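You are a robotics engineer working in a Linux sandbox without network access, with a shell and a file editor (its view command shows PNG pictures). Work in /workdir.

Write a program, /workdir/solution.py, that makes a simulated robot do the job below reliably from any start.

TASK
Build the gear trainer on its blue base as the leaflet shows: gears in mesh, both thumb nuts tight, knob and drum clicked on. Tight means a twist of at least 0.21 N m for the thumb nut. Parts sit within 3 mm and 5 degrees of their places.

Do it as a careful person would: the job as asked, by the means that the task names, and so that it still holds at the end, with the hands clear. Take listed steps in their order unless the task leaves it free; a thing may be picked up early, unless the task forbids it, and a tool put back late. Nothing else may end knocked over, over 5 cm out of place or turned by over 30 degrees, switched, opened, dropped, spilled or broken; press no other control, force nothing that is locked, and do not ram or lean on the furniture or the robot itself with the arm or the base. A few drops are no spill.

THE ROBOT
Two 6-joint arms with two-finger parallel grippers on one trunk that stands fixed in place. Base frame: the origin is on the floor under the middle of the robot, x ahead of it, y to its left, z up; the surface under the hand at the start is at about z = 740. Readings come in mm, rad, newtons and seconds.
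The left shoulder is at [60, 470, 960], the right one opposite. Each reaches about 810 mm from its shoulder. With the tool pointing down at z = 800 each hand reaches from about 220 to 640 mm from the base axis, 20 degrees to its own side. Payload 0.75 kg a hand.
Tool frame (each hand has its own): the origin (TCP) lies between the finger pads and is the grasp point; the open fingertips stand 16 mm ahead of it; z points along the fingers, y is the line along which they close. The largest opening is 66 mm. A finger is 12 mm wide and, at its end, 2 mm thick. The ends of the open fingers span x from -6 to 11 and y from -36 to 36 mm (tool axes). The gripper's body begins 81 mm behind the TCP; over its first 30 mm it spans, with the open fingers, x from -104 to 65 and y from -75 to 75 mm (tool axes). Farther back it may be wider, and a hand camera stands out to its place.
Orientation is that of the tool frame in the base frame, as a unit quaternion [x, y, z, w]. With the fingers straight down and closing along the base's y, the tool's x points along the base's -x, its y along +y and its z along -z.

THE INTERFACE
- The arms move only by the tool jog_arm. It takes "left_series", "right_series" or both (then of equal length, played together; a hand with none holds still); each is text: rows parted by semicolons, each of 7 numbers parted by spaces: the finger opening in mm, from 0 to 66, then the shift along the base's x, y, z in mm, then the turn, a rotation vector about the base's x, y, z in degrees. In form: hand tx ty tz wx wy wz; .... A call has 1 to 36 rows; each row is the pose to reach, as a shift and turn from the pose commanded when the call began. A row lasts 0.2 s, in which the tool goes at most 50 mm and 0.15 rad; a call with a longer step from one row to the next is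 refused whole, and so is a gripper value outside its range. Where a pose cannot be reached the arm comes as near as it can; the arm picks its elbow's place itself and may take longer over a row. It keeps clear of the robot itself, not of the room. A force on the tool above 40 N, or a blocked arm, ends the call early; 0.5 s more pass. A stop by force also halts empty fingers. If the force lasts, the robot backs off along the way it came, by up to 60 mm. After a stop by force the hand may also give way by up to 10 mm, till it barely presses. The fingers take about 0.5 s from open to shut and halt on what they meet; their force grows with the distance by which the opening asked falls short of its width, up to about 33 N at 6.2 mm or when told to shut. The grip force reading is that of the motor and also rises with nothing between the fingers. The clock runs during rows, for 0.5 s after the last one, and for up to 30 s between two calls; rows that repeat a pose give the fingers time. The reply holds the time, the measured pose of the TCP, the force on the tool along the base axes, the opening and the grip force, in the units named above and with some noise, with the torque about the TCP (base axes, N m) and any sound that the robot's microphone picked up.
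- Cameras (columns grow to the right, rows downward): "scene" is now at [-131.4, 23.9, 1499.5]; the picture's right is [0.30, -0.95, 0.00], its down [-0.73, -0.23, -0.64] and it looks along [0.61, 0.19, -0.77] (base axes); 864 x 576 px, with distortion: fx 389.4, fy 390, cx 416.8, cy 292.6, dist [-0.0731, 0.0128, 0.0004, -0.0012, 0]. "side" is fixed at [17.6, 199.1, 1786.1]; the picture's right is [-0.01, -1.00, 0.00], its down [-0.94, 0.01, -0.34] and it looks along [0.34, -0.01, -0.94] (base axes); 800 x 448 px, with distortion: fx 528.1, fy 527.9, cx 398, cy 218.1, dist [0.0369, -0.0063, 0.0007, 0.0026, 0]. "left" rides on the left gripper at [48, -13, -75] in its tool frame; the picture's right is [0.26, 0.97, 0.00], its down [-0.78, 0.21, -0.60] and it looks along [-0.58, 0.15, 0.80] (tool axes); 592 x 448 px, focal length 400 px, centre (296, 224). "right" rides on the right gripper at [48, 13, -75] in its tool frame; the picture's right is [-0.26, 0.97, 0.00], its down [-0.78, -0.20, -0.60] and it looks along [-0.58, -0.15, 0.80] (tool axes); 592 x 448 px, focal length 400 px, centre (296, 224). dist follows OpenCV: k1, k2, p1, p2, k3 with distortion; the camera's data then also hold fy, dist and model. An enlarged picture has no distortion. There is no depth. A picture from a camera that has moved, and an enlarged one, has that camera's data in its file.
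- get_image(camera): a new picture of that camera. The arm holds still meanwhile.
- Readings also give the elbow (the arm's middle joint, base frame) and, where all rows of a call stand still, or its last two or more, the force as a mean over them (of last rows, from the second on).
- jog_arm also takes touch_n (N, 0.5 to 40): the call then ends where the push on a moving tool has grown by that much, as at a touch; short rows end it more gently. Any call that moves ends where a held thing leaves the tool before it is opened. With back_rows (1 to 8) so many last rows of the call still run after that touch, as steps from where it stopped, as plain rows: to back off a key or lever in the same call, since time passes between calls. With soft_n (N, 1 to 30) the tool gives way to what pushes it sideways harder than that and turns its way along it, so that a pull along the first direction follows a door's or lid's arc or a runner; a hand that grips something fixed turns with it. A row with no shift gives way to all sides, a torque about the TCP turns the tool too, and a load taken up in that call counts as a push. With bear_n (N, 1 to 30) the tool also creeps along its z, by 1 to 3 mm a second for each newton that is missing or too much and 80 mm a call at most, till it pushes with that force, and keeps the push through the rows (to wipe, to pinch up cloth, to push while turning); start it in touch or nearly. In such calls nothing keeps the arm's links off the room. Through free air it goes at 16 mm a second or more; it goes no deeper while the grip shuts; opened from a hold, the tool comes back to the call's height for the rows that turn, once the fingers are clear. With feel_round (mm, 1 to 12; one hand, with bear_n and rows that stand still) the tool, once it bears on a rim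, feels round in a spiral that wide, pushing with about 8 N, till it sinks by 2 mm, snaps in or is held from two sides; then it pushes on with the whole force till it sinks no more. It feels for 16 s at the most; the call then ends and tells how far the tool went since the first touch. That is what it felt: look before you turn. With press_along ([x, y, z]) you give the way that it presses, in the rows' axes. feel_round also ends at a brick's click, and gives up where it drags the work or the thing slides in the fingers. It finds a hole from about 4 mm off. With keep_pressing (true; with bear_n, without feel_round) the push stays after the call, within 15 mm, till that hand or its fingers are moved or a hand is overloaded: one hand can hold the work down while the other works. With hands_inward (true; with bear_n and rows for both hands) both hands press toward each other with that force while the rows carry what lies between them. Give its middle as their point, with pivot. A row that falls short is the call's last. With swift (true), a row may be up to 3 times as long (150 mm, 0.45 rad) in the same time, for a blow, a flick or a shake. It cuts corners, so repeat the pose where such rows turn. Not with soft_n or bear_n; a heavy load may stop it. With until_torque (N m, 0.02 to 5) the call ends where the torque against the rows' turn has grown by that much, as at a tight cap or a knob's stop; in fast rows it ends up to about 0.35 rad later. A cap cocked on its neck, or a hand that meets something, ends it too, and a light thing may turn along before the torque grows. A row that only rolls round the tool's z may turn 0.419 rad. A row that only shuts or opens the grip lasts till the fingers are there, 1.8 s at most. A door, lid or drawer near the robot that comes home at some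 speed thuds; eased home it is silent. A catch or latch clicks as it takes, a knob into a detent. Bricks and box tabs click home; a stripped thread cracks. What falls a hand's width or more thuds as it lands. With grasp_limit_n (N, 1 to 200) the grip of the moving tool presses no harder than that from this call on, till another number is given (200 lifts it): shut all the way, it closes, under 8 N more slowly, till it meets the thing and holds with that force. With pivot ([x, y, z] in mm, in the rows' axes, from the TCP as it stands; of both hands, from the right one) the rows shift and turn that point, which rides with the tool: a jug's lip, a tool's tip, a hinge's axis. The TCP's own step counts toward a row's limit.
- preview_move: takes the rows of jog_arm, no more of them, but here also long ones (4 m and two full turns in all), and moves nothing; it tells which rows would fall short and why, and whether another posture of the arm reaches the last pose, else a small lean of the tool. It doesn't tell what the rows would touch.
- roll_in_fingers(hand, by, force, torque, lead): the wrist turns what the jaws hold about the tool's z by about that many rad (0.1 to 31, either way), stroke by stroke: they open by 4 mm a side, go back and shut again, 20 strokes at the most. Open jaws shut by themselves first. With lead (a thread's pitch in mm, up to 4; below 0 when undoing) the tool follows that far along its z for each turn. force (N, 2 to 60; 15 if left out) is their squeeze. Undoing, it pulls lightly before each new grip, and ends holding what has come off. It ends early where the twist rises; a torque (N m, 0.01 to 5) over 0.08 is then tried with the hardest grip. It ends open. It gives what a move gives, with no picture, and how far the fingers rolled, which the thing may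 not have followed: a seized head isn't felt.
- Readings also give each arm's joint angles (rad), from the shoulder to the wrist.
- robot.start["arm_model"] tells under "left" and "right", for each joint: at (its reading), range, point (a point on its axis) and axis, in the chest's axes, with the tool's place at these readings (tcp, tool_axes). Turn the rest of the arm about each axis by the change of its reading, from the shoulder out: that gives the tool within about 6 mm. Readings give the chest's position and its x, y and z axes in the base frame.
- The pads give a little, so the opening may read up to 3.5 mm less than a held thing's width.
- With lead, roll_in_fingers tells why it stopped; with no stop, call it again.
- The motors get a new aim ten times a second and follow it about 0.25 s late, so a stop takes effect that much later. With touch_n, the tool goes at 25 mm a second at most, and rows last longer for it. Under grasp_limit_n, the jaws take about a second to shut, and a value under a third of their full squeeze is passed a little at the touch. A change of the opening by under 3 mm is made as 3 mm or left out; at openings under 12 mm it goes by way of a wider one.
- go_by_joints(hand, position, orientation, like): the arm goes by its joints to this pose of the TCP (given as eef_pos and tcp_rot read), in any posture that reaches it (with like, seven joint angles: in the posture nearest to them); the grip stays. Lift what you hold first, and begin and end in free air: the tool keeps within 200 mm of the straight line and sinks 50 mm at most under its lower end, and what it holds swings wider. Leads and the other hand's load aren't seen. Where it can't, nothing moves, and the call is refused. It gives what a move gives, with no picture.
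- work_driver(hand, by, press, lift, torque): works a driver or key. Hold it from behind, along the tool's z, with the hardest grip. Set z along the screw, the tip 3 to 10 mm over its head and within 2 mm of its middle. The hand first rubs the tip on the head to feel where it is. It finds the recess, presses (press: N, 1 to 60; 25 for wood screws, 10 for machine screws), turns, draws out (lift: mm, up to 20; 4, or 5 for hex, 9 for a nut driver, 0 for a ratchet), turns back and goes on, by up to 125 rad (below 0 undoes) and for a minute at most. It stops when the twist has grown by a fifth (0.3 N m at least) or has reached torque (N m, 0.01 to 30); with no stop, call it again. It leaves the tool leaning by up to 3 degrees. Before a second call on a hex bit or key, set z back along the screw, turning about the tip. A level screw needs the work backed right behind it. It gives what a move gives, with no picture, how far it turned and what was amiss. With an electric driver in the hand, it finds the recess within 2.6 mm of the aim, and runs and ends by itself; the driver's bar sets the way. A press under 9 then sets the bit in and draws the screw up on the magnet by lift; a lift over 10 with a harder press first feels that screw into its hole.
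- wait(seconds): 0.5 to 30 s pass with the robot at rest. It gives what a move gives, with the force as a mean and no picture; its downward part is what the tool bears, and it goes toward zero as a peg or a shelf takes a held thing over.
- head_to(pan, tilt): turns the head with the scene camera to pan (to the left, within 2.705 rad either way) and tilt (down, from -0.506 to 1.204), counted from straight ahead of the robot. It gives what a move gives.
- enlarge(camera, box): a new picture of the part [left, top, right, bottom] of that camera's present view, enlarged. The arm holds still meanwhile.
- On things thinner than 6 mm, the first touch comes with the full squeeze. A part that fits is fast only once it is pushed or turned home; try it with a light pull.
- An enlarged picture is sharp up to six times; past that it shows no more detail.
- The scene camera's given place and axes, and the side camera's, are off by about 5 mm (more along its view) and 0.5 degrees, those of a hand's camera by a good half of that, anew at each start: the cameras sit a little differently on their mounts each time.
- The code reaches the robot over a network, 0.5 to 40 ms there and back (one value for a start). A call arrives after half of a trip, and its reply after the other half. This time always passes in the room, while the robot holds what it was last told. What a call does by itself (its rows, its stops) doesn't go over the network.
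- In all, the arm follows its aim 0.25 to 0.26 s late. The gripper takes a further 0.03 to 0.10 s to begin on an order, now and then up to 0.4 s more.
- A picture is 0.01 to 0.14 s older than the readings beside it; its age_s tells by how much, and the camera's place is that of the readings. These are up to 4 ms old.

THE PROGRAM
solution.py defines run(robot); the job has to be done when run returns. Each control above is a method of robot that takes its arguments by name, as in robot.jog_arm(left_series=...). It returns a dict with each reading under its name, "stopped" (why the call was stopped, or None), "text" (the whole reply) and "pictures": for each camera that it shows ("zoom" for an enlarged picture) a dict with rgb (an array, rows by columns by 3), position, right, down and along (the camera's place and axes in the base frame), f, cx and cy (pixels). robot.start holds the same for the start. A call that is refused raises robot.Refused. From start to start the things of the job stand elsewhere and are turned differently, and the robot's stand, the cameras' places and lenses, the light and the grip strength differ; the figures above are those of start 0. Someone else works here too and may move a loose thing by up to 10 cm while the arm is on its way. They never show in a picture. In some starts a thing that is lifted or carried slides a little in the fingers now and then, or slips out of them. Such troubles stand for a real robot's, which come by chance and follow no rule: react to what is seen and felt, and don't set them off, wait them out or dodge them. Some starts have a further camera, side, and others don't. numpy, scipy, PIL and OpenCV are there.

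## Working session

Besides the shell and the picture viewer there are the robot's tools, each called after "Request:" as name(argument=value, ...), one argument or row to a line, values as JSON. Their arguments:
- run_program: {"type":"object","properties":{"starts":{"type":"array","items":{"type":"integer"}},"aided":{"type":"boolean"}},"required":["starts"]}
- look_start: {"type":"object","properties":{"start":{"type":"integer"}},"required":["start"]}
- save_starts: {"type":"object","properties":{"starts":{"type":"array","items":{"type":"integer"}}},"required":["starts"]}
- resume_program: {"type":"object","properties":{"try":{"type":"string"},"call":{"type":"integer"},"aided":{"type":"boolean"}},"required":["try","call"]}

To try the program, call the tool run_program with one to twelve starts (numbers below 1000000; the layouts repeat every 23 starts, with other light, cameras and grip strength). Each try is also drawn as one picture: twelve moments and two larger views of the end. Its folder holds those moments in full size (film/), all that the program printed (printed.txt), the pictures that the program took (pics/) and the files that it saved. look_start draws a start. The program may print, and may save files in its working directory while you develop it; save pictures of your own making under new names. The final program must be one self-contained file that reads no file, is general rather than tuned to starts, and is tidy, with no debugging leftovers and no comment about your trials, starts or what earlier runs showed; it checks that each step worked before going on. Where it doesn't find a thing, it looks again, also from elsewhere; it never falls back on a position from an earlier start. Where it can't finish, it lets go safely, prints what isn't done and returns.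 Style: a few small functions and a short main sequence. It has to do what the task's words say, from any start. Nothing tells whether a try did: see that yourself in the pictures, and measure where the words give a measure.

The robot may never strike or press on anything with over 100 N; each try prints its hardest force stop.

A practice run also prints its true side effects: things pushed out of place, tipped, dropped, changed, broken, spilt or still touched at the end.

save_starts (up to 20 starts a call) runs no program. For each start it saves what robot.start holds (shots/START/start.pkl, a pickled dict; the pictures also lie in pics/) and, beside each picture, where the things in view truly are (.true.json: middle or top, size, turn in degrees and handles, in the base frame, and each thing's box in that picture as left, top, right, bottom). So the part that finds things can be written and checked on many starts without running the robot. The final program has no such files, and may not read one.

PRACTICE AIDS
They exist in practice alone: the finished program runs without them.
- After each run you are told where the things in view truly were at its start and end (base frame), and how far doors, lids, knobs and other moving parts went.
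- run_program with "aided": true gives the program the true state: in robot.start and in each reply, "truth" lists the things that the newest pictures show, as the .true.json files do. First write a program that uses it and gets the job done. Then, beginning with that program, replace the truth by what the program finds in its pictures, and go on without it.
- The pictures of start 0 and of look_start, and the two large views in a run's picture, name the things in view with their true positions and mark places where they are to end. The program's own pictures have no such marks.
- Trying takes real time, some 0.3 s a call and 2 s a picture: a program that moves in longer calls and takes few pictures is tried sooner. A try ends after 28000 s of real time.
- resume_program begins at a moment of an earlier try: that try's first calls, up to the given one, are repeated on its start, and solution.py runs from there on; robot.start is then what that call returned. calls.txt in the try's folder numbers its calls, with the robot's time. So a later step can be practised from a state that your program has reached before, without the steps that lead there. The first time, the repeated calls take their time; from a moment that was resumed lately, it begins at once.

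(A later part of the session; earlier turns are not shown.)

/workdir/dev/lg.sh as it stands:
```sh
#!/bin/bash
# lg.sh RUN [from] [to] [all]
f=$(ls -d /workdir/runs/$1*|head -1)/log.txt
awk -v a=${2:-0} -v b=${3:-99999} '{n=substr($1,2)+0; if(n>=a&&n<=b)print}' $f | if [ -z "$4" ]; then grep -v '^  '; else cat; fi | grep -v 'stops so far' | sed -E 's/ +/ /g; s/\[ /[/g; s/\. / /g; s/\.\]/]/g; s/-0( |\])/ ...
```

Request:
run_program(
  starts=[138,139,140,141,142,143,144,145,146,147,148,149],
)

```text
start 138: the program ran to its end; ended at 1462 s after 657 calls; force stops 0; side effects: none; picture: runs/032_start138/film.png
truly, at the start (base frame, mm): brass bush middle [346.0, 116.0, 748.0], turned -64.0 degrees; brass bush middle [357.0, 585.0, 748.0], turned 105.0 degrees; brass bush middle [257.0, 364.0, 748.0], turned -83.0 degrees; brass bush middle [583.0, 382.0, 748.0], turned 131.0 degrees; brass bush middle [362.0, 168.0, 748.0], turned 103.0 degrees; brass bush middle [714.0, 482.0, 748.0], turned -30.0 degrees; red gear shaft middle [290.0, 456.0, 782.0], turned -151.0 degrees; white gear shaft middle [336.0, 300.0, 776.0], turned 109.0 degrees; green gear shaft middle [473.0, 373.0, 782.0], turned -105.0 degrees; bearing bridge middle [579.0, 159.0, 745.0], turned -98.0 degrees; spacer pillar middle [484.0, -102.0, 762.0], turned -17.0 degrees; spacer pillar middle [424.0, -59.0, 762.0], turned 155.0 degrees; thumb nut middle [285.0, -9.0, 747.0], turned -87.0 degrees; thumb nut middle [575.0, -24.0, 747.0], turned -147.0 degrees; hand knob middle [300.0, -184.0, 748.0], turned 111.0 degrees; output drum middle [431.0, -128.0, 748.0], turned 168.0 degrees
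truly, at the end (base frame, mm): brass bush middle [447.0, 112.0, 757.0], turned -57.0 degrees; brass bush middle [448.0, 160.0, 811.0], turned 49.0 degrees; brass bush middle [447.0, 208.0, 811.0], turned -99.0 degrees; brass bush middle [447.0, 160.0, 757.0], turned 102.0 degrees; brass bush middle [447.0, 208.0, 757.0], turned 109.0 degrees; brass bush middle [447.0, 111.0, 811.0], turned -141.0 degrees; red gear shaft middle [447.0, 208.0, 792.0], turned 167.0 degrees; white gear shaft middle [448.0, 160.0, 786.0], turned 119.0 degrees; green gear shaft middle [447.0, 111.0, 792.0], turned -144.0 degrees; bearing bridge middle [447.0, 160.0, 806.0], turned -90.0 degrees; spacer pillar middle [447.0, 55.0, 780.0], turned -26.0 degrees; spacer pillar middle [447.0, 264.0, 780.0], turned 100.0 degrees; thumb nut middle [447.0, 264.0, 818.0], turned -44.0 degrees; thumb nut middle [447.0, 56.0, 818.0], turned -138.0 degrees; hand knob middle [447.0, 208.0, 831.0], turned 18.0 degrees; output drum middle [447.0, 111.0, 831.0], turned -92.0 degrees

start 139: the program ran to its end; ended at 1520 s after 679 calls; force stops 0; side effects: none; picture: runs/032_start139/film.png
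truly, at the start (base frame, mm): brass bush middle [239.0, 271.0, 748.0], turned -106.0 degrees; brass bush middle [401.0, 433.0, 748.0], turned -141.0 degrees; brass bush middle [569.0, 236.0, 748.0], turned 49.0 degrees; brass bush middle [604.0, 365.0, 748.0], turned -137.0 degrees; brass bush middle [358.0, 253.0, 748.0], turned 134.0 degrees; brass bush middle [283.0, 417.0, 748.0], turned -121.0 degrees; red gear shaft middle [315.0, 160.0, 756.0], turned -49.0 degrees; white gear shaft middle [314.0, 336.0, 776.0], turned 71.0 degrees; green gear shaft middle [573.0, 140.0, 782.0], turned 31.0 degrees; bearing bridge middle [259.0, 18.0, 745.0], turned 98.0 degrees; spacer pillar middle [608.0, 17.0, 762.0], turned -61.0 degrees; spacer pillar middle [371.0, -353.0, 762.0], turned -176.0 degrees; thumb nut middle [253.0, -292.0, 747.0], turned -144.0 degrees; thumb nut middle [539.0, 34.0, 747.0], turned 7.0 degrees; hand knob middle [436.0, -265.0, 748.0], turned -120.0 degrees; output drum middle [652.0, -110.0, 748.0], turned 38.0 degrees
truly, at the end (base frame, mm): brass bush middle [447.0, 12.0, 811.0], turned -28.0 degrees; brass bush middle [447.0, 108.0, 757.0], turned 179.0 degrees; brass bush middle [447.0, 12.0, 757.0], turned 24.0 degrees; brass bush middle [447.0, 60.0, 811.0], turned 155.0 degrees; brass bush middle [447.0, 108.0, 811.0], turned -87.0 degrees; red gear shaft middle [447.0, 108.0, 792.0], turned 49.0 degrees; white gear shaft middle [447.0, 60.0, 786.0], turned 23.0 degrees; green gear shaft middle [447.0, 12.0, 792.0], turned 4.0 degrees; bearing bridge middle [447.0, 60.0, 806.0], turned 90.0 degrees; spacer pillar middle [447.0, 164.0, 780.0], turned -147.0 degrees; spacer pillar middle [447.0, -44.0, 780.0], turned 169.0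 degrees; thumb nut middle [447.0, -44.0, 818.0], turned 111.0 degrees; thumb nut middle [447.0, 164.0, 818.0], turned 5.0 degrees; hand knob middle [447.0, 108.0, 831.0], turned -73.0 degrees; output drum middle [447.0, 12.0, 831.0], turned 90.0 degrees; red lead middle [309.0, -540.0, 743.0]
Trying again: the knob has moved

start 140: the program ran to its end; ended at 1548 s after 694 calls; force stops 0; side effects: none; picture: runs/032_start140/film.png
truly, at the start (base frame, mm): brass bush middle [416.0, 200.0, 748.0], turned -61.0 degrees; brass bush middle [257.0, 417.0, 748.0], turned 90.0 degrees; brass bush middle [484.0, 241.0, 748.0], turned 59.0 degrees; brass bush middle [286.0, 270.0, 748.0], turned 35.0 degrees; brass bush middle [540.0, 44.0, 748.0], turned 55.0 degrees; brass bush middle [358.0, -38.0, 748.0], turned -80.0 degrees; red gear shaft middle [683.0, 296.0, 782.0], turned -129.0 degrees; white gear shaft middle [585.0, 180.0, 776.0], turned 15.0 degrees; green gear shaft middle [491.0, 439.0, 782.0], turned -29.0 degrees; bearing bridge middle [295.0, 116.0, 745.0], turned -64.0 degrees; spacer pillar middle [556.0, -68.0, 762.0], turned 38.0 degrees; spacer pillar middle [506.0, -55.0, 762.0], turned -76.0 degrees; thumb nut middle [300.0, -265.0, 747.0], turned 47.0 degrees; thumb nut middle [463.0, -103.0, 747.0], turned -4.0 degrees; hand knob middle [297.0, -104.0, 748.0], turned 37.0 degrees; output drum middle [450.0, -242.0, 748.0], turned 8.0 degrees
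truly, at the end (base frame, mm): brass bush middle [447.0, 108.0, 757.0], turned -49.0 degrees; brass bush middle [447.0, 108.0, 811.0], turned 125.0 degrees; brass bush middle [447.0, 60.0, 811.0], turned -49.0 degrees; brass bush middle [447.0, 12.0, 811.0], turned 61.0 degrees; brass bush middle [447.0, 12.0, 757.0], turned -70.0 degrees; red gear shaft middle [447.0, 108.0, 792.0], turned -176.0 degrees; white gear shaft middle [447.0, 60.0, 786.0], turned -91.0 degrees; green gear shaft middle [447.0, 12.0, 792.0], turned -90.0 degrees; bearing bridge middle [447.0, 60.0, 806.0], turned -90.0 degrees; spacer pillar middle [447.0, -44.0, 780.0], turned 45.0 degrees; spacer pillar middle [447.0, 164.0, 780.0], turned -21.0 degrees; thumb nut middle [447.0, 164.0, 818.0], turned 109.0 degrees; thumb nut middle [447.0, -44.0, 818.0], turned -3.0 degrees; hand knob middle [447.0, 108.0, 831.0], turned 63.0 degrees; output drum middle [447.0, 12.0, 831.0], turned 69.0 degrees; red lead middle [309.0, -540.0, 743.0]
Trying again: the white gear isn't where it was
Trying again: the pillar isn't in its place

start 141: the program ran to its end; ended at 1389 s after 627 calls; force stops 0; side effects: none; picture: runs/032_start141/film.png
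truly, at the start (base frame, mm): brass bush middle [271.0, 302.0, 748.0], turned -65.0 degrees; brass bush middle [305.0, 433.0, 748.0], turned -118.0 degrees; brass bush middle [231.0, 50.0, 748.0], turned -100.0 degrees; brass bush middle [617.0, 256.0, 748.0], turned 46.0 degrees; brass bush middle [295.0, 360.0, 748.0], turned -35.0 degrees; brass bush middle [556.0, 186.0, 748.0], turned -20.0 degrees; red gear shaft middle [384.0, 244.0, 782.0], turned 178.0 degrees; white gear shaft middle [576.0, 112.0, 776.0], turned 106.0 degrees; green gear shaft middle [483.0, 442.0, 782.0], turned -164.0 degrees; bearing bridge middle [580.0, -72.0, 745.0], turned -87.0 degrees; spacer pillar middle [505.0, -327.0, 762.0], turned -176.0 degrees; spacer pillar middle [546.0, -223.0, 762.0], turned -84.0 degrees; thumb nut middle [336.0, -142.0, 747.0], turned 73.0 degrees; thumb nut middle [284.0, 147.0, 747.0], turned -143.0 degrees; hand knob middle [349.0, -265.0, 748.0], turned 22.0 degrees; output drum middle [463.0, -203.0, 748.0], turned -76.0 degrees
truly, at the end (base frame, mm): brass bush middle [447.0, 108.0, 757.0], turned -73.0 degrees; brass bush middle [447.0, 12.0, 811.0], turned -79.0 degrees; brass bush middle [447.0, 60.0, 811.0], turned -25.0 degrees; brass bush middle [447.0, 12.0, 757.0], turned 21.0 degrees; brass bush middle [447.0, 108.0, 811.0], turned -52.0 degrees; brass bush middle [447.0, 60.0, 757.0], turned -40.0 degrees; red gear shaft middle [447.0, 108.0, 792.0], turned 174.0 degrees; white gear shaft middle [447.0, 60.0, 786.0], turned 93.0 degrees; green gear shaft middle [447.0, 12.0, 792.0], turned 161.0 degrees; bearing bridge middle [447.0, 60.0, 806.0], turned -90.0 degrees; spacer pillar middle [447.0, 164.0, 780.0], turned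 -107.0 degrees; spacer pillar middle [447.0, -44.0, 780.0], turned -65.0 degrees; thumb nut middle [447.0, -44.0, 818.0], turned 96.0 degrees; thumb nut middle [447.0, 164.0, 818.0], turned -114.0 degrees; hand knob middle [447.0, 108.0, 831.0], turned -173.0 degrees; output drum middle [447.0, 12.0, 831.0], turned -36.0 degrees

start 142: the program ran to its end; ended at 895 s after 398 calls; force stops 0; side effects: none; picture: runs/032_start142/film.png
truly, at the start (base frame, mm): brass bush middle [357.0, -13.0, 748.0], turned -100.0 degrees; brass bush middle [376.0, 122.0, 748.0], turned 128.0 degrees; brass bush middle [535.0, -51.0, 748.0], turned -79.0 degrees; brass bush middle [261.0, 256.0, 748.0], turned -16.0 degrees; brass bush middle [528.0, -187.0, 748.0], turned -116.0 degrees; brass bush middle [352.0, -98.0, 748.0], turned 131.0 degrees; red gear shaft middle [536.0, 4.0, 756.0], turned -37.0 degrees; white gear shaft middle [616.0, 177.0, 772.0], turned -143.0 degrees; green gear shaft middle [446.0, 235.0, 770.0], turned -146.0 degrees; bearing bridge middle [253.0, -9.0, 745.0], turned 77.0 degrees; spacer pillar middle [364.0, -168.0, 762.0], turned -8.0 degrees; spacer pillar middle [541.0, -533.0, 762.0], turned 147.0 degrees; thumb nut middle [369.0, -346.0, 747.0], turned 55.0 degrees; thumb nut middle [359.0, -287.0, 747.0], turned -55.0 degrees; hand knob middle [595.0, -278.0, 748.0], turned 81.0 degrees; output drum middle [599.0, -194.0, 748.0], turned 115.0 degrees
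truly, at the end (base frame, mm): brass bush middle [447.0, -92.0, 757.0], turned -109.0 degrees; brass bush middle [447.0, -140.0, 811.0], turned 158.0 degrees; brass bush middle [475.0, -64.0, 769.0], turned 35.0 degrees; brass bush middle [447.0, -92.0, 811.0], turned 122.0 degrees; brass bush middle [447.0, -188.0, 757.0], turned -110.0 degrees; brass bush middle [447.0, -140.0, 757.0], turned 113.0 degrees; red gear shaft middle [447.0, -92.0, 792.0], turned 123.0 degrees; white gear shaft middle [447.0, -140.0, 786.0], turned 178.0 degrees; green gear shaft middle [447.0, -188.0, 792.0], turned -142.0 degrees; bearing bridge middle [447.0, -140.0, 806.0], turned 90.0 degrees; spacer pillar middle [447.0, -244.0, 780.0], turned -21.0 degrees; spacer pillar middle [447.0, -36.0, 780.0], turned -158.0 degrees; thumb nut middle [369.0, -346.0, 747.0], turned 55.0 degrees; thumb nut middle [359.0, -287.0, 747.0], turned -55.0 degrees; hand knob middle [595.0, -278.0, 748.0], turned 81.0 degrees; output drum middle [599.0, -194.0, 748.0], turned 115.0 degrees
Trying again: the green gear isn't where it was
Trying again: the bush slipped out of the fingers
Trying again: no bush is to be found
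Trying again: no hand can bring the bush to its place
Trying again: no hand can bring the bush to its place
Trying again: no hand can bring the bush to its place
Trying again: no hand can bring the bush to its place
Trying again: no hand can bring the bush to its place
Trying again: no hand can bring the bush to its place
Trying again: no hand can bring the bush to its place
Trying again: no hand can bring the bush to its place
Trying again: no hand can bring the bush to its place
Trying again: no hand can bring the bush to its place
Not finished, as no hand can bring the bush to its place. Still to do: bush, thumb nut, thumb nut, knob, drum

start 143: the program ran to its end; ended at 1453 s after 675 calls; force stops 0; side effects: none; picture: runs/032_start143/film.png
truly, at the start (base frame, mm): brass bush middle [384.0, 199.0, 748.0], turned -17.0 degrees; brass bush middle [604.0, 167.0, 748.0], turned 60.0 degrees; brass bush middle [440.0, 222.0, 748.0], turned -38.0 degrees; brass bush middle [314.0, 235.0, 748.0], turned -53.0 degrees; brass bush middle [650.0, 405.0, 748.0], turned 109.0 degrees; brass bush middle [337.0, -157.0, 748.0], turned 12.0 degrees; red gear shaft middle [557.0, 101.0, 782.0], turned -49.0 degrees; white gear shaft middle [434.0, 32.0, 776.0], turned 65.0 degrees; green gear shaft middle [494.0, 393.0, 782.0], turned -42.0 degrees; bearing bridge middle [352.0, 11.0, 745.0], turned -89.0 degrees; spacer pillar middle [407.0, -244.0, 762.0], turned 37.0 degrees; spacer pillar middle [438.0, -355.0, 762.0], turned -64.0 degrees; thumb nut middle [416.0, -111.0, 747.0], turned 94.0 degrees; thumb nut middle [486.0, -252.0, 747.0], turned 98.0 degrees; hand knob middle [592.0, -276.0, 748.0], turned 157.0 degrees; output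 drum middle [640.0, -148.0, 748.0], turned -25.0 degrees
truly, at the end (base frame, mm): brass bush middle [497.0, 58.0, 811.0], turned -61.0 degrees; brass bush middle [498.0, 10.0, 811.0], turned 46.0 degrees; brass bush middle [497.0, 58.0, 757.0], turned -67.0 degrees; brass bush middle [497.0, -38.0, 811.0], turned 92.0 degrees; brass bush middle [497.0, 10.0, 757.0], turned 70.0 degrees; brass bush middle [497.0, -38.0, 757.0], turned 37.0 degrees; red gear shaft middle [497.0, 58.0, 792.0], turned -55.0 degrees; white gear shaft middle [498.0, 10.0, 786.0], turned 71.0 degrees; green gear shaft middle [497.0, -38.0, 792.0], turned 135.0 degrees; bearing bridge middle [497.0, 10.0, 806.0], turned -90.0 degrees; spacer pillar middle [497.0, -94.0, 780.0], turned 27.0 degrees; spacer pillar middle [497.0, 114.0, 780.0], turned 2.0 degrees; thumb nut middle [497.0, 114.0, 818.0], turned 176.0 degrees; thumb nut middle [497.0, -94.0, 818.0], turned 119.0 degrees; hand knob middle [497.0, 58.0, 831.0], turned 133.0 degrees; output drum middle [497.0, -38.0, 831.0], turned 12.0 degrees

start 144: the program ran to its end; ended at 1726 s after 747 calls; force stops 1, the hardest at 40 N; side effects: none; picture: runs/032_start144/film.png
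truly, at the start (base frame, mm): brass bush middle [368.0, 270.0, 748.0], turned -99.0 degrees; brass bush middle [271.0, 107.0, 748.0], turned 130.0 degrees; brass bush middle [563.0, 445.0, 748.0], turned -49.0 degrees; brass bush middle [506.0, 229.0, 748.0], turned -101.0 degrees; brass bush middle [249.0, 242.0, 748.0], turned -180.0 degrees; brass bush middle [261.0, -31.0, 748.0], turned 152.0 degrees; red gear shaft middle [374.0, 392.0, 782.0], turned -86.0 degrees; white gear shaft middle [574.0, 103.0, 776.0], turned 43.0 degrees; green gear shaft middle [586.0, 198.0, 782.0], turned -93.0 degrees; bearing bridge middle [341.0, -74.0, 745.0], turned 80.0 degrees; spacer pillar middle [356.0, -249.0, 762.0], turned -76.0 degrees; spacer pillar middle [447.0, -214.0, 762.0], turned -96.0 degrees; thumb nut middle [555.0, -142.0, 747.0], turned -5.0 degrees; thumb nut middle [607.0, -212.0, 747.0], turned 3.0 degrees; hand knob middle [503.0, -222.0, 748.0], turned 38.0 degrees; output drum middle [480.0, -150.0, 748.0], turned -180.0 degrees
truly, at the end (base frame, mm): brass bush middle [447.0, 60.0, 811.0], turned -74.0 degrees; brass bush middle [447.0, 12.0, 811.0], turned -22.0 degrees; brass bush middle [447.0, 108.0, 757.0], turned -88.0 degrees; brass bush middle [447.0, 12.0, 757.0], turned -125.0 degrees; brass bush middle [447.0, 107.0, 811.0], turned -176.0 degrees; brass bush middle [447.0, 60.0, 757.0], turned -177.0 degrees; red gear shaft middle [447.0, 108.0, 792.0], turned -140.0 degrees; white gear shaft middle [447.0, 60.0, 786.0], turned 49.0 degrees; green gear shaft middle [447.0, 12.0, 792.0], turned -119.0 degrees; bearing bridge middle [447.0, 59.0, 806.0], turned 90.0 degrees; spacer pillar middle [447.0, -45.0, 780.0], turned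 -81.0 degrees; spacer pillar middle [447.0, 164.0, 780.0], turned -47.0 degrees; thumb nut middle [447.0, 164.0, 818.0], turned 46.0 degrees; thumb nut middle [447.0, -44.0, 818.0], turned 20.0 degrees; hand knob middle [447.0, 108.0, 831.0], turned -26.0 degrees; output drum middle [447.0, 12.0, 831.0], turned -173.0 degrees
Trying again: the bush slipped out of the fingers
Trying again: the bush has moved
Trying again: the right hand can't get to its place
Trying again: the knob has moved

start 145: the program ran to its end; ended at 1555 s after 716 calls; force stops 0; side effects: none; picture: runs/032_start145/film.png
truly, at the start (base frame, mm): brass bush middle [474.0, 188.0, 748.0], turned 130.0 degrees; brass bush middle [335.0, 289.0, 748.0], turned -106.0 degrees; brass bush middle [643.0, 113.0, 748.0], turned 129.0 degrees; brass bush middle [451.0, 411.0, 748.0], turned 57.0 degrees; brass bush middle [710.0, 336.0, 748.0], turned 174.0 degrees; brass bush middle [332.0, 379.0, 748.0], turned 29.0 degrees; red gear shaft middle [577.0, 95.0, 782.0], turned -50.0 degrees; white gear shaft middle [378.0, 161.0, 776.0], turned 65.0 degrees; green gear shaft middle [457.0, 269.0, 782.0], turned 93.0 degrees; bearing bridge middle [339.0, -22.0, 745.0], turned -121.0 degrees; spacer pillar middle [633.0, 21.0, 762.0], turned -173.0 degrees; spacer pillar middle [408.0, -409.0, 762.0], turned 154.0 degrees; thumb nut middle [421.0, -330.0, 747.0], turned -20.0 degrees; thumb nut middle [473.0, -315.0, 747.0], turned -17.0 degrees; hand knob middle [623.0, -145.0, 748.0], turned -31.0 degrees; output drum middle [561.0, -321.0, 748.0], turned 23.0 degrees
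truly, at the end (base frame, mm): brass bush middle [497.0, 10.0, 757.0], turned 91.0 degrees; brass bush middle [497.0, 10.0, 811.0], turned 24.0 degrees; brass bush middle [497.0, -38.0, 811.0], turned 105.0 degrees; brass bush middle [497.0, 58.0, 757.0], turned 110.0 degrees; brass bush middle [497.0, 57.0, 811.0], turned 170.0 degrees; brass bush middle [497.0, -38.0, 757.0], turned -161.0 degrees; red gear shaft middle [497.0, 58.0, 792.0], turned -64.0 degrees; white gear shaft middle [497.0, 10.0, 786.0], turned 93.0 degrees; green gear shaft middle [497.0, -38.0, 792.0], turned -75.0 degrees; bearing bridge middle [497.0, 10.0, 806.0], turned -90.0 degrees; spacer pillar middle [497.0, -94.0, 780.0], turned 118.0 degrees; spacer pillar middle [497.0, 114.0, 780.0], turned -123.0 degrees; thumb nut middle [497.0, 114.0, 818.0], turned -148.0 degrees; thumb nut middle [497.0, -94.0, 818.0], turned -23.0 degrees; hand knob middle [497.0, 58.0, 831.0], turned -22.0 degrees; output drum middle [497.0, -38.0, 831.0], turned 47.0 degrees

start 146: the program ran to its end; ended at 1474 s after 682 calls; force stops 0; side effects: none; picture: runs/032_start146/film.png
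truly, at the start (base frame, mm): brass bush middle [310.0, 212.0, 748.0], turned -145.0 degrees; brass bush middle [322.0, 283.0, 748.0], turned -82.0 degrees; brass bush middle [240.0, 419.0, 748.0], turned 124.0 degrees; brass bush middle [250.0, 59.0, 748.0], turned -71.0 degrees; brass bush middle [609.0, 163.0, 748.0], turned 112.0 degrees; brass bush middle [357.0, 419.0, 748.0], turned -88.0 degrees; red gear shaft middle [524.0, 220.0, 782.0], turned 131.0 degrees; white gear shaft middle [605.0, 343.0, 772.0], turned -109.0 degrees; green gear shaft middle [434.0, 244.0, 770.0], turned -13.0 degrees; bearing bridge middle [345.0, 33.0, 745.0], turned -94.0 degrees; spacer pillar middle [349.0, -266.0, 762.0], turned 118.0 degrees; spacer pillar middle [414.0, -158.0, 762.0], turned 9.0 degrees; thumb nut middle [545.0, 57.0, 747.0], turned -57.0 degrees; thumb nut middle [619.0, -35.0, 747.0], turned -118.0 degrees; hand knob middle [639.0, -167.0, 748.0], turned -84.0 degrees; output drum middle [657.0, -235.0, 748.0], turned 116.0 degrees
truly, at the end (base frame, mm): brass bush middle [447.0, 108.0, 757.0], turned -140.0 degrees; brass bush middle [447.0, 12.0, 757.0], turned -38.0 degrees; brass bush middle [447.0, 108.0, 811.0], turned 20.0 degrees; brass bush middle [447.0, 60.0, 757.0], turned -51.0 degrees; brass bush middle [447.0, 12.0, 811.0], turned 91.0 degrees; brass bush middle [447.0, 60.0, 811.0], turned -48.0 degrees; red gear shaft middle [447.0, 108.0, 792.0], turned 115.0 degrees; white gear shaft middle [447.0, 60.0, 786.0], turned 166.0 degrees; green gear shaft middle [447.0, 12.0, 792.0], turned 8.0 degrees; bearing bridge middle [447.0, 60.0, 806.0], turned -90.0 degrees; spacer pillar middle [447.0, -44.0, 780.0], turned 83.0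 degrees; spacer pillar middle [447.0, 164.0, 780.0], turned 79.0 degrees; thumb nut middle [447.0, 164.0, 818.0], turned -28.0 degrees; thumb nut middle [447.0, -44.0, 818.0], turned -55.0 degrees; hand knob middle [447.0, 108.0, 831.0], turned -39.0 degrees; output drum middle [447.0, 12.0, 831.0], turned 146.0 degrees
Trying again: the bridge slipped out of the fingers
Trying again: the bridge slipped out of the fingers

start 147: the program ran to its end; ended at 1740 s after 765 calls; force stops 0; side effects: none; picture: runs/032_start147/film.png
truly, at the start (base frame, mm): brass bush middle [299.0, 110.0, 748.0], turned 35.0 degrees; brass bush middle [389.0, 255.0, 748.0], turned -137.0 degrees; brass bush middle [369.0, -177.0, 748.0], turned -56.0 degrees; brass bush middle [357.0, 315.0, 748.0], turned 32.0 degrees; brass bush middle [654.0, 144.0, 748.0], turned 179.0 degrees; brass bush middle [274.0, 215.0, 748.0], turned -159.0 degrees; red gear shaft middle [492.0, 222.0, 765.0], turned 140.0 degrees; white gear shaft middle [547.0, 388.0, 776.0], turned 154.0 degrees; green gear shaft middle [349.0, 395.0, 782.0], turned 108.0 degrees; bearing bridge middle [374.0, 34.0, 745.0], turned 80.0 degrees; spacer pillar middle [301.0, -165.0, 762.0], turned 101.0 degrees; spacer pillar middle [628.0, -17.0, 762.0], turned 77.0 degrees; thumb nut middle [582.0, -305.0, 747.0], turned -91.0 degrees; thumb nut middle [487.0, -331.0, 747.0], turned -68.0 degrees; hand knob middle [565.0, -191.0, 748.0], turned 118.0 degrees; output drum middle [326.0, -267.0, 748.0], turned 53.0 degrees
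truly, at the end (base frame, mm): brass bush middle [497.0, 58.0, 811.0], turned 77.0 degrees; brass bush middle [497.0, 58.0, 757.0], turned -162.0 degrees; brass bush middle [497.0, -38.0, 757.0], turned -144.0 degrees; brass bush middle [497.0, 10.0, 757.0], turned -133.0 degrees; brass bush middle [497.0, -38.0, 811.0], turned 151.0 degrees; brass bush middle [497.0, 10.0, 811.0], turned 63.0 degrees; red gear shaft middle [497.0, 58.0, 792.0], turned 10.0 degrees; white gear shaft middle [497.0, 10.0, 786.0], turned 104.0 degrees; green gear shaft middle [497.0, -38.0, 792.0], turned -82.0 degrees; bearing bridge middle [497.0, 10.0, 806.0], turned 90.0 degrees; spacer pillar middle [497.0, 114.0, 780.0], turned 46.0 degrees; spacer pillar middle [497.0, -94.0, 780.0], turned 132.0 degrees; thumb nut middle [497.0, -94.0, 818.0], turned -62.0 degrees; thumb nut middle [497.0, 114.0, 818.0], turned -120.0 degrees; hand knob middle [497.0, 58.0, 831.0], turned 80.0 degrees; output drum middle [497.0, -38.0, 831.0], turned -12.0 degrees
Trying again: the bush isn't where it was
Trying again: the pillar doesn't go in

start 148: the program ran to its end; ended at 1422 s after 663 calls; force stops 0; side effects: none; picture: runs/032_start148/film.png
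truly, at the start (base frame, mm): brass bush middle [437.0, 157.0, 748.0], turned 7.0 degrees; brass bush middle [352.0, -82.0, 748.0], turned 127.0 degrees; brass bush middle [236.0, 168.0, 748.0], turned 123.0 degrees; brass bush middle [290.0, 57.0, 748.0], turned -154.0 degrees; brass bush middle [588.0, -256.0, 748.0], turned 93.0 degrees; brass bush middle [343.0, 4.0, 748.0], turned 136.0 degrees; red gear shaft middle [561.0, -88.0, 782.0], turned 111.0 degrees; white gear shaft middle [654.0, 44.0, 776.0], turned 99.0 degrees; green gear shaft middle [384.0, -5.0, 770.0], turned -23.0 degrees; bearing bridge middle [306.0, -267.0, 745.0], turned -58.0 degrees; spacer pillar middle [470.0, -476.0, 762.0], turned 135.0 degrees; spacer pillar middle [428.0, -440.0, 762.0], turned -87.0 degrees; thumb nut middle [563.0, -365.0, 747.0], turned -168.0 degrees; thumb nut middle [282.0, -618.0, 747.0], turned 52.0 degrees; hand knob middle [405.0, -590.0, 748.0], turned 61.0 degrees; output drum middle [313.0, -437.0, 748.0], turned 119.0 degrees
truly, at the end (base frame, mm): brass bush middle [447.0, -288.0, 811.0], turned -55.0 degrees; brass bush middle [447.0, -240.0, 757.0], turned 110.0 degrees; brass bush middle [447.0, -192.0, 811.0], turned 154.0 degrees; brass bush middle [447.0, -288.0, 757.0], turned 160.0 degrees; brass bush middle [447.0, -192.0, 757.0], turned 105.0 degrees; brass bush middle [447.0, -240.0, 811.0], turned 104.0 degrees; red gear shaft middle [447.0, -192.0, 792.0], turned 117.0 degrees; white gear shaft middle [447.0, -240.0, 786.0], turned -32.0 degrees; green gear shaft middle [447.0, -288.0, 792.0], turned -36.0 degrees; bearing bridge middle [446.0, -240.0, 806.0], turned -90.0 degrees; spacer pillar middle [447.0, -136.0,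 780.0], turned 174.0 degrees; spacer pillar middle [447.0, -344.0, 780.0], turned -74.0 degrees; thumb nut middle [447.0, -136.0, 818.0], turned -145.0 degrees; thumb nut middle [447.0, -344.0, 818.0], turned 108.0 degrees; hand knob middle [447.0, -192.0, 831.0], turned 114.0 degrees; output drum middle [447.0, -288.0, 831.0], turned 133.0 degrees

start 149: the program ran to its end; ended at 1432 s after 657 calls; force stops 0; side effects: none; picture: runs/032_start149/film.png
truly, at the start (base frame, mm): brass bush middle [315.0, 206.0, 748.0], turned 91.0 degrees; brass bush middle [593.0, -39.0, 748.0], turned 75.0 degrees; brass bush middle [318.0, 87.0, 748.0], turned -141.0 degrees; brass bush middle [358.0, -122.0, 748.0], turned -71.0 degrees; brass bush middle [393.0, 187.0, 748.0], turned -63.0 degrees; brass bush middle [409.0, -70.0, 748.0], turned 163.0 degrees; red gear shaft middle [314.0, -244.0, 782.0], turned -116.0 degrees; white gear shaft middle [653.0, 128.0, 772.0], turned -48.0 degrees; green gear shaft middle [449.0, 117.0, 782.0], turned 9.0 degrees; bearing bridge middle [550.0, -451.0, 745.0], turned 91.0 degrees; spacer pillar middle [394.0, -194.0, 762.0], turned -136.0 degrees; spacer pillar middle [372.0, -251.0, 762.0], turned 25.0 degrees; thumb nut middle [623.0, -377.0, 747.0], turned 90.0 degrees; thumb nut middle [608.0, -266.0, 747.0], turned 135.0 degrees; hand knob middle [393.0, -446.0, 748.0], turned 174.0 degrees; output drum middle [646.0, -203.0, 748.0], turned 115.0 degrees
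truly, at the end (base frame, mm): brass bush middle [497.0, -238.0, 811.0], turned 143.0 degrees; brass bush middle [497.0, -190.0, 811.0], turned 99.0 degrees; brass bush middle [497.0, -238.0, 757.0], turned 153.0 degrees; brass bush middle [497.0, -190.0, 757.0], turned -91.0 degrees; brass bush middle [497.0, -142.0, 811.0], turned -107.0 degrees; brass bush middle [497.0, -142.0, 757.0], turned 156.0 degrees; red gear shaft middle [497.0, -142.0, 792.0], turned -121.0 degrees; white gear shaft middle [497.0, -190.0, 786.0], turned 108.0 degrees; green gear shaft middle [497.0, -238.0, 792.0], turned -100.0 degrees; bearing bridge middle [497.0, -190.0, 806.0], turned 90.0 degrees; spacer pillar middle [497.0, -86.0, 780.0], turned -115.0 degrees; spacer pillar middle [497.0, -294.0, 780.0], turned 10.0 degrees; thumb nut middle [497.0, -86.0, 818.0], turned 120.0 degrees; thumb nut middle [497.0, -294.0, 818.0], turned 142.0 degrees; hand knob middle [497.0, -142.0, 831.0], turned 154.0 degrees; output drum middle [497.0, -238.0, 831.0], turned 135.0 degrees
```

```bash
cd /workdir; bash dev/lg.sh 032_start142 345 400 all | grep -vE "base span" | cut -c1-170 | head -50; ls runs/032_start142/pics | tail -30 | tr '\n' ' '
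```

```text
 c346 t763 move right free miss [-1 0 1.1 -0.4 -0.5 0 ] q [-3.4 11.5 -5.8 4.1 5.1 -4.4] hd [-1 -1 1 -1 1 -1] F [7.2 -1 2.6] gap 34.30 
 c348 t770 move left free miss [1.5 -1.2 0.3 -0.3 -0.3 0.2] q [1.5 1 3.2 -1.4 4 -1.2] hd [1 1 1 -1 -1 -1] F [2.1 -2.2 4.1] gap 44.10 
c349 t770 sight left bush span 20 rough 0.67 score 0.62 n 91 tilt 0.28 off [7.9 3.6 0 0.1 -0.1 0 ] [ov129 n349]
c349 t770 sight left bush span 20 rough 0.52 score 0.35 n 139 tilt 179.64 off [6.5 7.1 0.3 0.2 -0.1 0 ] [ov130 n349]
 c350 t774 move left free miss [0.1 0.2 0 0 0 0.1] q [1 -0.4 0.3 -0.9 -0.9 -1 ] hd [-1 1 1 -1 -1 -1] F [1.8 -3.8 4.2] gap 44.10 
c351 t774 sight left bush span 6.34 rough 0.75 score 0.72 n 73 tilt 0.23 off [0.9 0.7 0.7 0.1 0 0 ] [ov131 n351]
c351 t774 sight left bush span 6.36 rough 0.41 score 0.27 n 109 tilt 179.80 off [-0.3 0.9 0 0.1 -0.1 0 ] [ov132 n351]
 c352 t775 move left free miss [-1.2 0.9 -0.2 0.2 0.4 0.2] q [1.3 -2.6 -0.5 -3.2 -5 1.1] hd [-1 1 -1 -1 -1 -1] F [-4.5 4.8 4 ] gap 44.10 
 c353 t776 move left free miss [-1.1 0.7 0.3 0.3 0.1 0.1] q [-1.2 0.2 -1.8 0 -3.4 -2.9] hd [1 1 -1 -1 -1 -1] F [-4.7 6 4.3] gap 44.10 
 c354 t778 move left free miss [0.4 0.2 -0.7 -0.1 0 -0.1] q [1.1 -1.8 0.4 0.4 1.8 3 ] hd [-1 1 -1 -1 -1 -1] F [-3.8 3.7 3.4] gap 44.10 
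c355 t779 gripped bush gap 25.00 force 30.00 in tool [-6.2 -0.4 24.7] planned [-6.7 0 25.2]
c355 t779 turn 2.71 clash 0.00
 c358 t790 move left free miss [-0.8 0.3 -0.4 0.1 0 -0.5] q [0.3 -0.3 -0.2 -4 -4.2 9.1] hd [1 1 -1 1 -1 1] F [-5.4 7.3 1.5] gap 24.60 
c359 t790 load left bush first 0.46 score 0.58 off (tool) [0.9 -0.1 -0.4 -0.1 0.9 -0.3] [ov134 n359]
 c360 t792 move left free miss [1.9 -2 3.3 -0.7 -0.4 0.5] q [-0.2 1.8 2.4 -1 11.7 -5.7] hd [-1 1 -1 -1 -1 -1] F [-4.4 5.3 1.7] gap 24.60 
 c361 t793 move left free miss [-1.1 1.7 -3.4 0.5 0.3 0 ] q [0.1 -1.4 -5.1 2.2 -4.2 -1.9] hd [-1 1 1 -1 1 -1] F [-5.3 6.9 1.1] gap 24.60 
 c362 t794 move left free miss [0 -0.2 1.7 -0.1 -0.2 0.2] q [-1.1 4.3 -3.5 2.9 3.9 -4.6] hd [-1 -1 -1 1 -1 -1] F [5.4 -6.8 -6 ] gap 24.60 
c363 t794 load left bush first 0.69 score 0.69 off (tool) [0 0 0 0 0 -0.2] [ov136 n363]
 c364 t796 move left free miss [0.3 0.3 -0.3 0 0.1 -0.2] q [1.7 -2.1 3.3 -3.7 -4.3 6.3] hd [-1 1 1 1 -1 -1] F [2.1 -4.6 3.4] gap 24.60 
 c365 t798 move left [0 0 0] miss [-0.1 0.2 0.6 0 0.1 0 ] q [0.5 0.7 1 -1.1 -3.6 0 ] hd [1 1 1 1 -1 -1] F [1.6 -0.7 4.1] gap 24.60 
c365 t798 sink aim 28.50 at [-0.2 0.2 29.1 0 0.1 0 ] F [1.6 -0.7 4.1]
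 c366 t799 move left [0 0 0] miss [-0.1 0.3 0.5 0 0 0.3] q [-0.8 3.2 -4.2 3.7 2.1 -6.9] hd [1 1 1 1 -1 -1] F [3.5 -2.2 4.5] gap 24.60 
c366 t799 sink aim 17.50 at [-0.1 0.4 18 0 0 0.3] F [3.5 -2.2 4.5]
 c367 t801 move left [0 0 0] miss [0.1 0.3 0.8 -0.1 0.1 0 ] q [1.3 1.6 -1 -4.5 -1.4 2.3] hd [-1 1 1 1 -1 -1] F [-1.8 2.4 4.8] gap 24.60 
c367 t801 sink aim 6.50 at [0.1 0.2 7.3 -0.1 0.1 0 ] F [-1.8 2.4 4.8]
 c368 t803 move left [0 0 0] miss [1.2 -0.6 4.2 -0.3 0 0.4] q [0.8 5.2 1.8 0.3 -0.2 -6.9] hd [1 1 1 1 -1 -1] F [1 0.2 7.4] gap 24.60 
c368 t803 sink aim -3 at [1.2 -0.7 1.2 -0.3 0 0.4] F [1 0.2 7.4]
 c369 t804 move left [0 0 0] miss [-0.1 0.1 0 -0.1 0.1 0.1] q [0.3 0.9 -2.2 -2.5 1.5 -0.8] hd [1 1 1 1 -1 -1] F [-5.7 7.3 4.2] gap 24.60 
 c371 t807 move left free miss [0 -0.3 3.4 -0.2 -0.3 -0.1] q [-0.4 7.3 -4.5 -0.5 2.7 2.5] hd [1 -1 -1 -1 1 1] F [5.9 -8.8 -5.8] gap 34.70 
c372 t807 sight left bush span 12.79 rough 0.65 score 0.74 n 51 tilt 0.17 off [0.2 0 1.1 -0.1 0.2 0 ] [ov138 n372]
c372 t807 sight left bush span 12.79 rough 0.58 score 0.43 n 80 tilt 179.91 off [0.1 0 5.8 0 0.1 0 ] [ov139 n372]
c372 t807 DONE bush 0.20 1.08 0.16
c372 t807 CHECKPOINT 11 cpu 184.83
c372 t807 TROUBLE no bush is to be found
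c372 t807 CHECKPOINT 11 cpu 185.97
 c375 t819 move left free miss [0.2 0.1 -2.2 0 -0.3 0.2] q [0.6 1.7 -8.9 0.1 12 -3.5] hd [-1 1 -1 -1 1 -1] F [-4.9 -1.4 -3.1] gap 34.70 
 c377 t826 move right free miss [1.4 1.6 0.2 0.1 0.1 0.1] q [0 -6.1 10.8 -2.6 -4.6 1.8] hd [1 1 1 1 -1 -1] F [1 0.8 3.8] gap 65.90 
c378 t826 sight right bush span 12.79 rough 0.12 score 0.17 n 71 tilt 0.03 off [0.1 0 0.9 0 0 0 ] [ov141 n378]
c378 t826 sight right bush span 12.79 rough 0.12 score 0.34 n 38 tilt 179.82 off [-0.4 -0.2 -8.1 0.1 -0.2 0 ] [ov142 n378]
c378 t826 sight right bush span 37.77 rough 0.64 score 0.58 n 94 tilt 8.93 off [-5.6 42.8 12 -6.4 6.2 0.9] [ov143 n378]
c378 t826 sight right bush span 37.77 rough 0.57 score 0.31 n 98 tilt 179.57 off [-3.7 -1.5 0.5 0.4 0.2 0 ] [ov144 n378]
 c380 t836 move right free miss [0.1 -1.1 0.2 0 -0.1 0.1] q [3.6 0.1 0.5 1.2 0.4 5.9] hd [-1 -1 1 1 1 -1] F [7.7 -1.4 1.8] gap 65.90 
c386 t836 look round ['bush'] 120 0
 c388 t843 move right free miss [-0.4 0.3 -0.5 0 0.3 -0.1] q [0.1 -2.2 2.4 -3 -3.7 -0.8] hd [1 1 1 1 -1 -1] F [1.9 1.7 4.2] gap 65.90 
c389 t843 look round ['bush'] -120 0
 c390 t847 move right free miss [0.6 -0.2 0.1 -0.1 -0.2 0.2] q [-0.2 0.2 -0.1 3.7 1.4 1.8] hd [1 -1 1 1 1 1] F [4.4 6.6 -0.8] gap 65.90 
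c391 t847 look round ['bush'] 120 170
 c392 t852 move right free miss [-1.9 0.7 -1.7 0 0.6 0 ] q [-3.6 -1.4 -4.6 3 -4.4 -3.7] hd [-1 1 -1 1 1 -1] F [-6.1 1 -2.4] gap 65.90 
 c394 t858 move left free miss [0.1 0.5 2.4 0 -0.2 0.1] q [-0.3 4.1 0.8 3.3 -2.9 -1.9] hd [1 1 1 1 -1 1] F [2.6 -2.3 4.6] gap 65.50 
c395 t858 LEG bush -48.00 [483.1 -64.5 770.9] tilt 68.98 left inf last lean 111.02 slack 18
392_left.json 392_left.png 400_left.json 400_left.png 404_left.json 404_left.png 414_left.json 414_left.png 420_right.json 420_right.png 423_zoom.json 423_zoom.png 424_zoom.json 424_zoom.png 425_zoom.json 425_zoom.png 426_zoom.json 426_zoom.png 427_zoom.json 427_zoom.png 428_zoom.json 428_zoom.png 431_right.json 431_right.png 434_right.json 434_right.png 438_left.json 438_left.png 442_zoom.json 442_zoom.png 
```

```bash
cd /workdir; for r in 139 140 144 146 147; do echo == $r; bash dev/lg.sh 032_start$r | grep -B5 -A3 -E "TROUBLE" | grep -vE "base span|CHECKPOINT" | cut -c1-150; done | head -120
```

```text
== 139
c580 t1306 LEG knob 48.00 [436 -264 748.6] tilt 0.11 right 5.21 last lean 39.92 slack 18
c583 t1314 sight right knob span 20 rough 0.76 score 0.40 n 149 tilt 0.11 off [-1.6 -0.5 0 0 0 0 ] [ov174 n583]
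c583 t1314 sight right knob span 20 rough 0.48 score 0.44 n 213 tilt 179.88 off [0.7 -0.5 -0.2 0 0 0 ] [ov175 n583]
c583 t1314 sight right knob span 37.89 rough 0.84 score 0.58 n 110 tilt 15.68 off [2.6 -0.8 2.2 -1.2 15.7 -2.8] [ov176 n583]
c583 t1314 sight right knob span 37.89 rough 0.51 score 0.42 n 226 tilt 170.76 off [-0.3 -0.6 -2.7 -0.9 -9.1 -0.1] [ov177 n583]
c583 t1314 TROUBLE the knob has moved
c583 t1314 LEG knob 48.00 [438.6 -264.8 750.7] tilt 15.68 right 4.97 last lean 25.74 slack 18
c587 t1333 sight right knob span 20 rough 0.74 score 0.61 n 155 tilt 13.68 off [-2.8 0.9 -0.6 0 -2 0 ] [ov178 n587]
== 140
c97 t205 LEG white gear 0 [591.5 181.7 770 ] tilt 0.13 left 0.53 last lean -9.95 slack 18
c99 t213 sight left white gear span 20 rough 0.25 score 0.52 n 233 tilt 0.17 off [-0.3 0.2 0 0 0 0.2] [ov046 n99]
c101 t217 sight left white gear span 5 rough 0.03 score 0.02 n 235 tilt 0.16 off [0.2 -0.2 0 0 0 1.1] [ov047 n101]
c101 t217 sight left white gear span 37.89 rough 0.16 score 0.17 n 86 tilt 11.91 off [-38.8 -23.1 -9.5 10.6 -5.7 -3.8] [ov048 n101]
c101 t217 TROUBLE the white gear isn't where it was
c103 t228 sight left white gear span 12.77 rough 0.07 score 0.06 n 263 tilt 0.18 off [-0.1 0.1 -3.2 -0.2 0 3.2] [ov050 n103]
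--
c239 t511 sink aim 7.80 at [0.3 0.1 7.6 -0.1 0 0.1] F [1.3 -1.3 3.4]
c240 t513 sink aim -3 at [1 -0.3 -0.4 -0.1 -0.1 -0.1] F [2.1 -0.8 10 ]
c244 t518 sight left pillar span 12.77 rough 0.60 score 0.47 n 80 tilt 0.67 off [0.2 0.2 2.8 0.1 0.7 0 ] [ov096 n244]
c244 t518 NOT HOME pillar 0.27 2.75 0.67
c244 t518 TROUBLE the pillar isn't in its place
c244 t518 LEG pillar 104.00 [453.7 165.3 782.2] tilt 0.67 left 0.00 last lean 0.67 slack 18
c246 t526 sight left pillar span 20 rough 0.58 score 0.46 n 70 tilt 0.66 off [-0.8 0.4 0 0 0 0 ] [ov097 n246]
== 144
c40 t106 sight left bush span 7.43 rough 0.72 score 0.65 n 92 tilt 0.15 off [0.2 0.2 0.2 0 0 0 ] [ov015 n40]
c40 t106 sight left bush span 7.43 rough 0.38 score 0.21 n 138 tilt 179.86 off [2.1 -1.7 -0.7 0 0 0.5] [ov016 n40]
c43 t110 gripped bush gap 24.40 force 33.30 in tool [5.8 0.4 26.8] planned [5 0 26.8]
c43 t110 turn 0.15 clash 0.00
c44 t112 TEXT stopped in row 6 (left hand): the held thing left the tool
c44 t112 TROUBLE the bush slipped out of the fingers
c46 t116 sight left bush span 12.77 rough 0.09 score 0.00 n 0 tilt 0.47 off [-0.6 0.4 -13.6 0.3 0.4 0 ] [ov018 n46]
--
c46 t116 sight left bush span 37.76 rough 0.16 score 0.21 n 75 tilt 0.66 off [1.6 3.6 -4.6 0.2 0.6 -0.1] [ov020 n46]
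c46 t116 sight left bush span 37.76 rough 0.57 score 0.35 n 119 tilt 178.87 off [-2.6 2.3 -0.2 1.1 0.2 0 ] [ov021 n46]
c54 t129 LEG bush 0 [299.3 131.5 750.8] tilt 0.02 left 0.06 last lean -4.99 slack 18
c57 t143 sight left bush span 20 rough 0.70 score 0.47 n 90 tilt 0.00 off [5 0.5 0 0 0 0 ] [ov022 n57]
c57 t143 sight left bush span 20 rough 0.74 score 0.61 n 142 tilt 179.99 off [5.1 0.7 0.1 0 0 0 ] [ov023 n57]
c57 t143 TROUBLE the bush has moved
c57 t143 LEG bush 0 [269.9 -30.3 750.9] tilt 0.13 left 0.06 last lean -5.05 slack 18
c59 t157 sight left bush span 20 rough 0.77 score 0.49 n 90 tilt 0.13 off [0.9 -0.6 0 0 0 0 ] [ov024 n59]
--
c654 t1517 sight right knob span 5.87 rough 0.72 score 0.40 n 117 tilt 13.93 off [-0.2 0.8 -0.4 -0.1 -0.8 -0.3] [ov210 n654]
c654 t1517 sight right knob span 5.87 rough 0.32 score 0.20 n 144 tilt 165.53 off [0.2 0.3 -0.2 0 -0.3 -0.1] [ov211 n654]
c654 t1517 sight right knob span 37.85 rough 0.81 score 0.69 n 119 tilt 8.70 off [-3 2.7 -5.3 -4.2 -4.3 0 ] [ov212 n654]
c654 t1517 sight right knob span 37.85 rough 0.49 score 0.45 n 209 tilt 179.42 off [-5.5 4.3 -11.5 -9.2 -10.7 -0.4] [ov213 n654]
c663 t1540 TEXT stopped in row 4 (right hand): the force on the tool passed its limit at 40 N
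c664 t1541 TROUBLE the right hand can't get to its place
c664 t1541 LEG knob 48.00 [513.8 -224.8 752.6] tilt 13.92 right 4.48 last lean 26.08 slack 18
c668 t1554 sight right knob span 20 rough 0.72 score 0.43 n 149 tilt 11.25 off [-2.8 3.9 -0.3 -1.5 -2.3 -0.2] [ov214 n668]
c668 t1554 sight right knob span 20 rough 0.47 score 0.32 n 214 tilt 167.39 off [-0.5 2.7 -0.2 -1.5 -0.4 0.2] [ov215 n668]
c668 t1554 sight right knob span 37.85 rough 0.86 score 0.77 n 124 tilt 3.82 off [-1.2 3.2 -2.5 -7.8 -13.5 -0.7] [ov216 n668]
c668 t1554 sight right knob span 37.86 rough 0.52 score 0.40 n 169 tilt 177.90 off [-0.8 3 -4.9 -7.8 -11.1 -1.2] [ov217 n668]
c668 t1554 TROUBLE the knob has moved
c668 t1554 LEG knob 48.00 [512.6 -221.7 750 ] tilt 3.82 right 5.22 last lean 38.97 slack 18
c672 t1574 sight right knob span 20 rough 0.78 score 0.63 n 161 tilt 6.48 off [-0.3 -2 -0.9 -1.5 -3.1 -0.5] [ov218 n672]
== 146
c222 t462 sight left bridge span 20 rough 0.79 score 0.64 n 200 tilt 0.17 off [-0.4 0.3 -0.1 0 0 0.2] [ov086 n222]
c224 t465 sight left bridge span 5 rough 0.69 score 0.62 n 204 tilt 0.18 off [0.7 0 -0.1 0 0 0 ] [ov087 n224]
c227 t470 gripped bridge gap 35.60 force 33.10 in tool [4.2 -0.2 17.4] planned [5.2 0 18.8]
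c227 t470 turn 0.17 clash 0.00
c228 t472 TEXT stopped in row 7 (left hand): the held thing left the tool
c228 t472 TROUBLE the bridge slipped out of the fingers
c230 t476 sight left bridge span 12.78 rough 0.22 score 0.32 n 216 tilt 0.12 off [0.1 -0.2 3.9 -0.1 -0.1 -0.1] [ov089 n230]
--
c241 t498 sight left bridge span 20 rough 0.81 score 0.63 n 200 tilt 0.40 off [-0.2 0.5 -0.1 0 0 0.3] [ov091 n241]
c243 t501 sight left bridge span 5 rough 0.71 score 0.61 n 205 tilt 0.41 off [0.6 -0.1 -0.1 0 0 -0.1] [ov092 n243]
c246 t506 gripped bridge gap 35.60 force 32.90 in tool [5.7 -0.3 18.9] planned [5.2 0 18.8]
c246 t506 turn 0.17 clash 0.00
c247 t509 TEXT stopped in row 10 (left hand): the held thing left the tool
c247 t509 TROUBLE the bridge slipped out of the fingers
c249 t513 sight left bridge span 12.78 rough 0.23 score 0.32 n 197 tilt 0.20 off [-0.2 -0.2 -3.5 -0.1 0.2 -0.1] [ov094 n249]
== 147
c38 t120 sight left bush span 20 rough 0.59 score 0.34 n 128 tilt 179.88 off [-2.6 1.4 0.1 0 0 0 ] [ov014 n38]
c40 t123 sight left bush span 7.00 rough 0.00 score 0.00 n 71 tilt 0.18 off [0 0 0 0 0 0] [ov015 n40]
c40 t123 sight left bush span 7.03 rough 0.00 score 0.00 n 105 tilt 179.83 off [0 0 0 0 0 0] [ov016 n40]
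c40 t123 sight left bush span 38.22 rough 0.16 score 0.14 n 102 tilt 8.69 off [42.4 -10.7 18.5 2.5 8.5 -0.3] [ov017 n40]
c40 t123 sight left bush span 38.23 rough 0.14 score 0.17 n 144 tilt 166.24 off [42.1 -12.2 13.9 3.7 13.4 -0.3] [ov018 n40]
c40 t123 TROUBLE the bush isn't where it was
c40 t123 LEG bush 0 [359.9 309.6 750.9] tilt 0.15 left 2.39 last lean 24.90 slack 18
c42 t141 sight left bush span 20 rough 0.76 score 0.46 n 82 tilt 0.13 off [-0.8 0 0 0 0 0 ] [ov019 n42]
--
c257 t562 load left pillar first 0.66 score 0.66 off (tool) [0 0 0 0 0 0] [ov099 n257]
c262 t568 sink aim 62.80 at [0.7 -0.4 66.5 -0.2 0 0 ] F [3.5 -1.2 7.5]
c264 t574 sink aim 62.80 at [1.5 -1.3 66.2 -0.3 -0.3 0.2] F [16.4 -9.3 -1.6]
c266 t580 sink aim 62.80 at [2 -0.7 66.4 -0.2 -0.2 0.2] F [15.9 -8.1 -2.2]
c267 t582 TROUBLE the pillar doesn't go in
c267 t582 turn 1.01 clash 0.00
```

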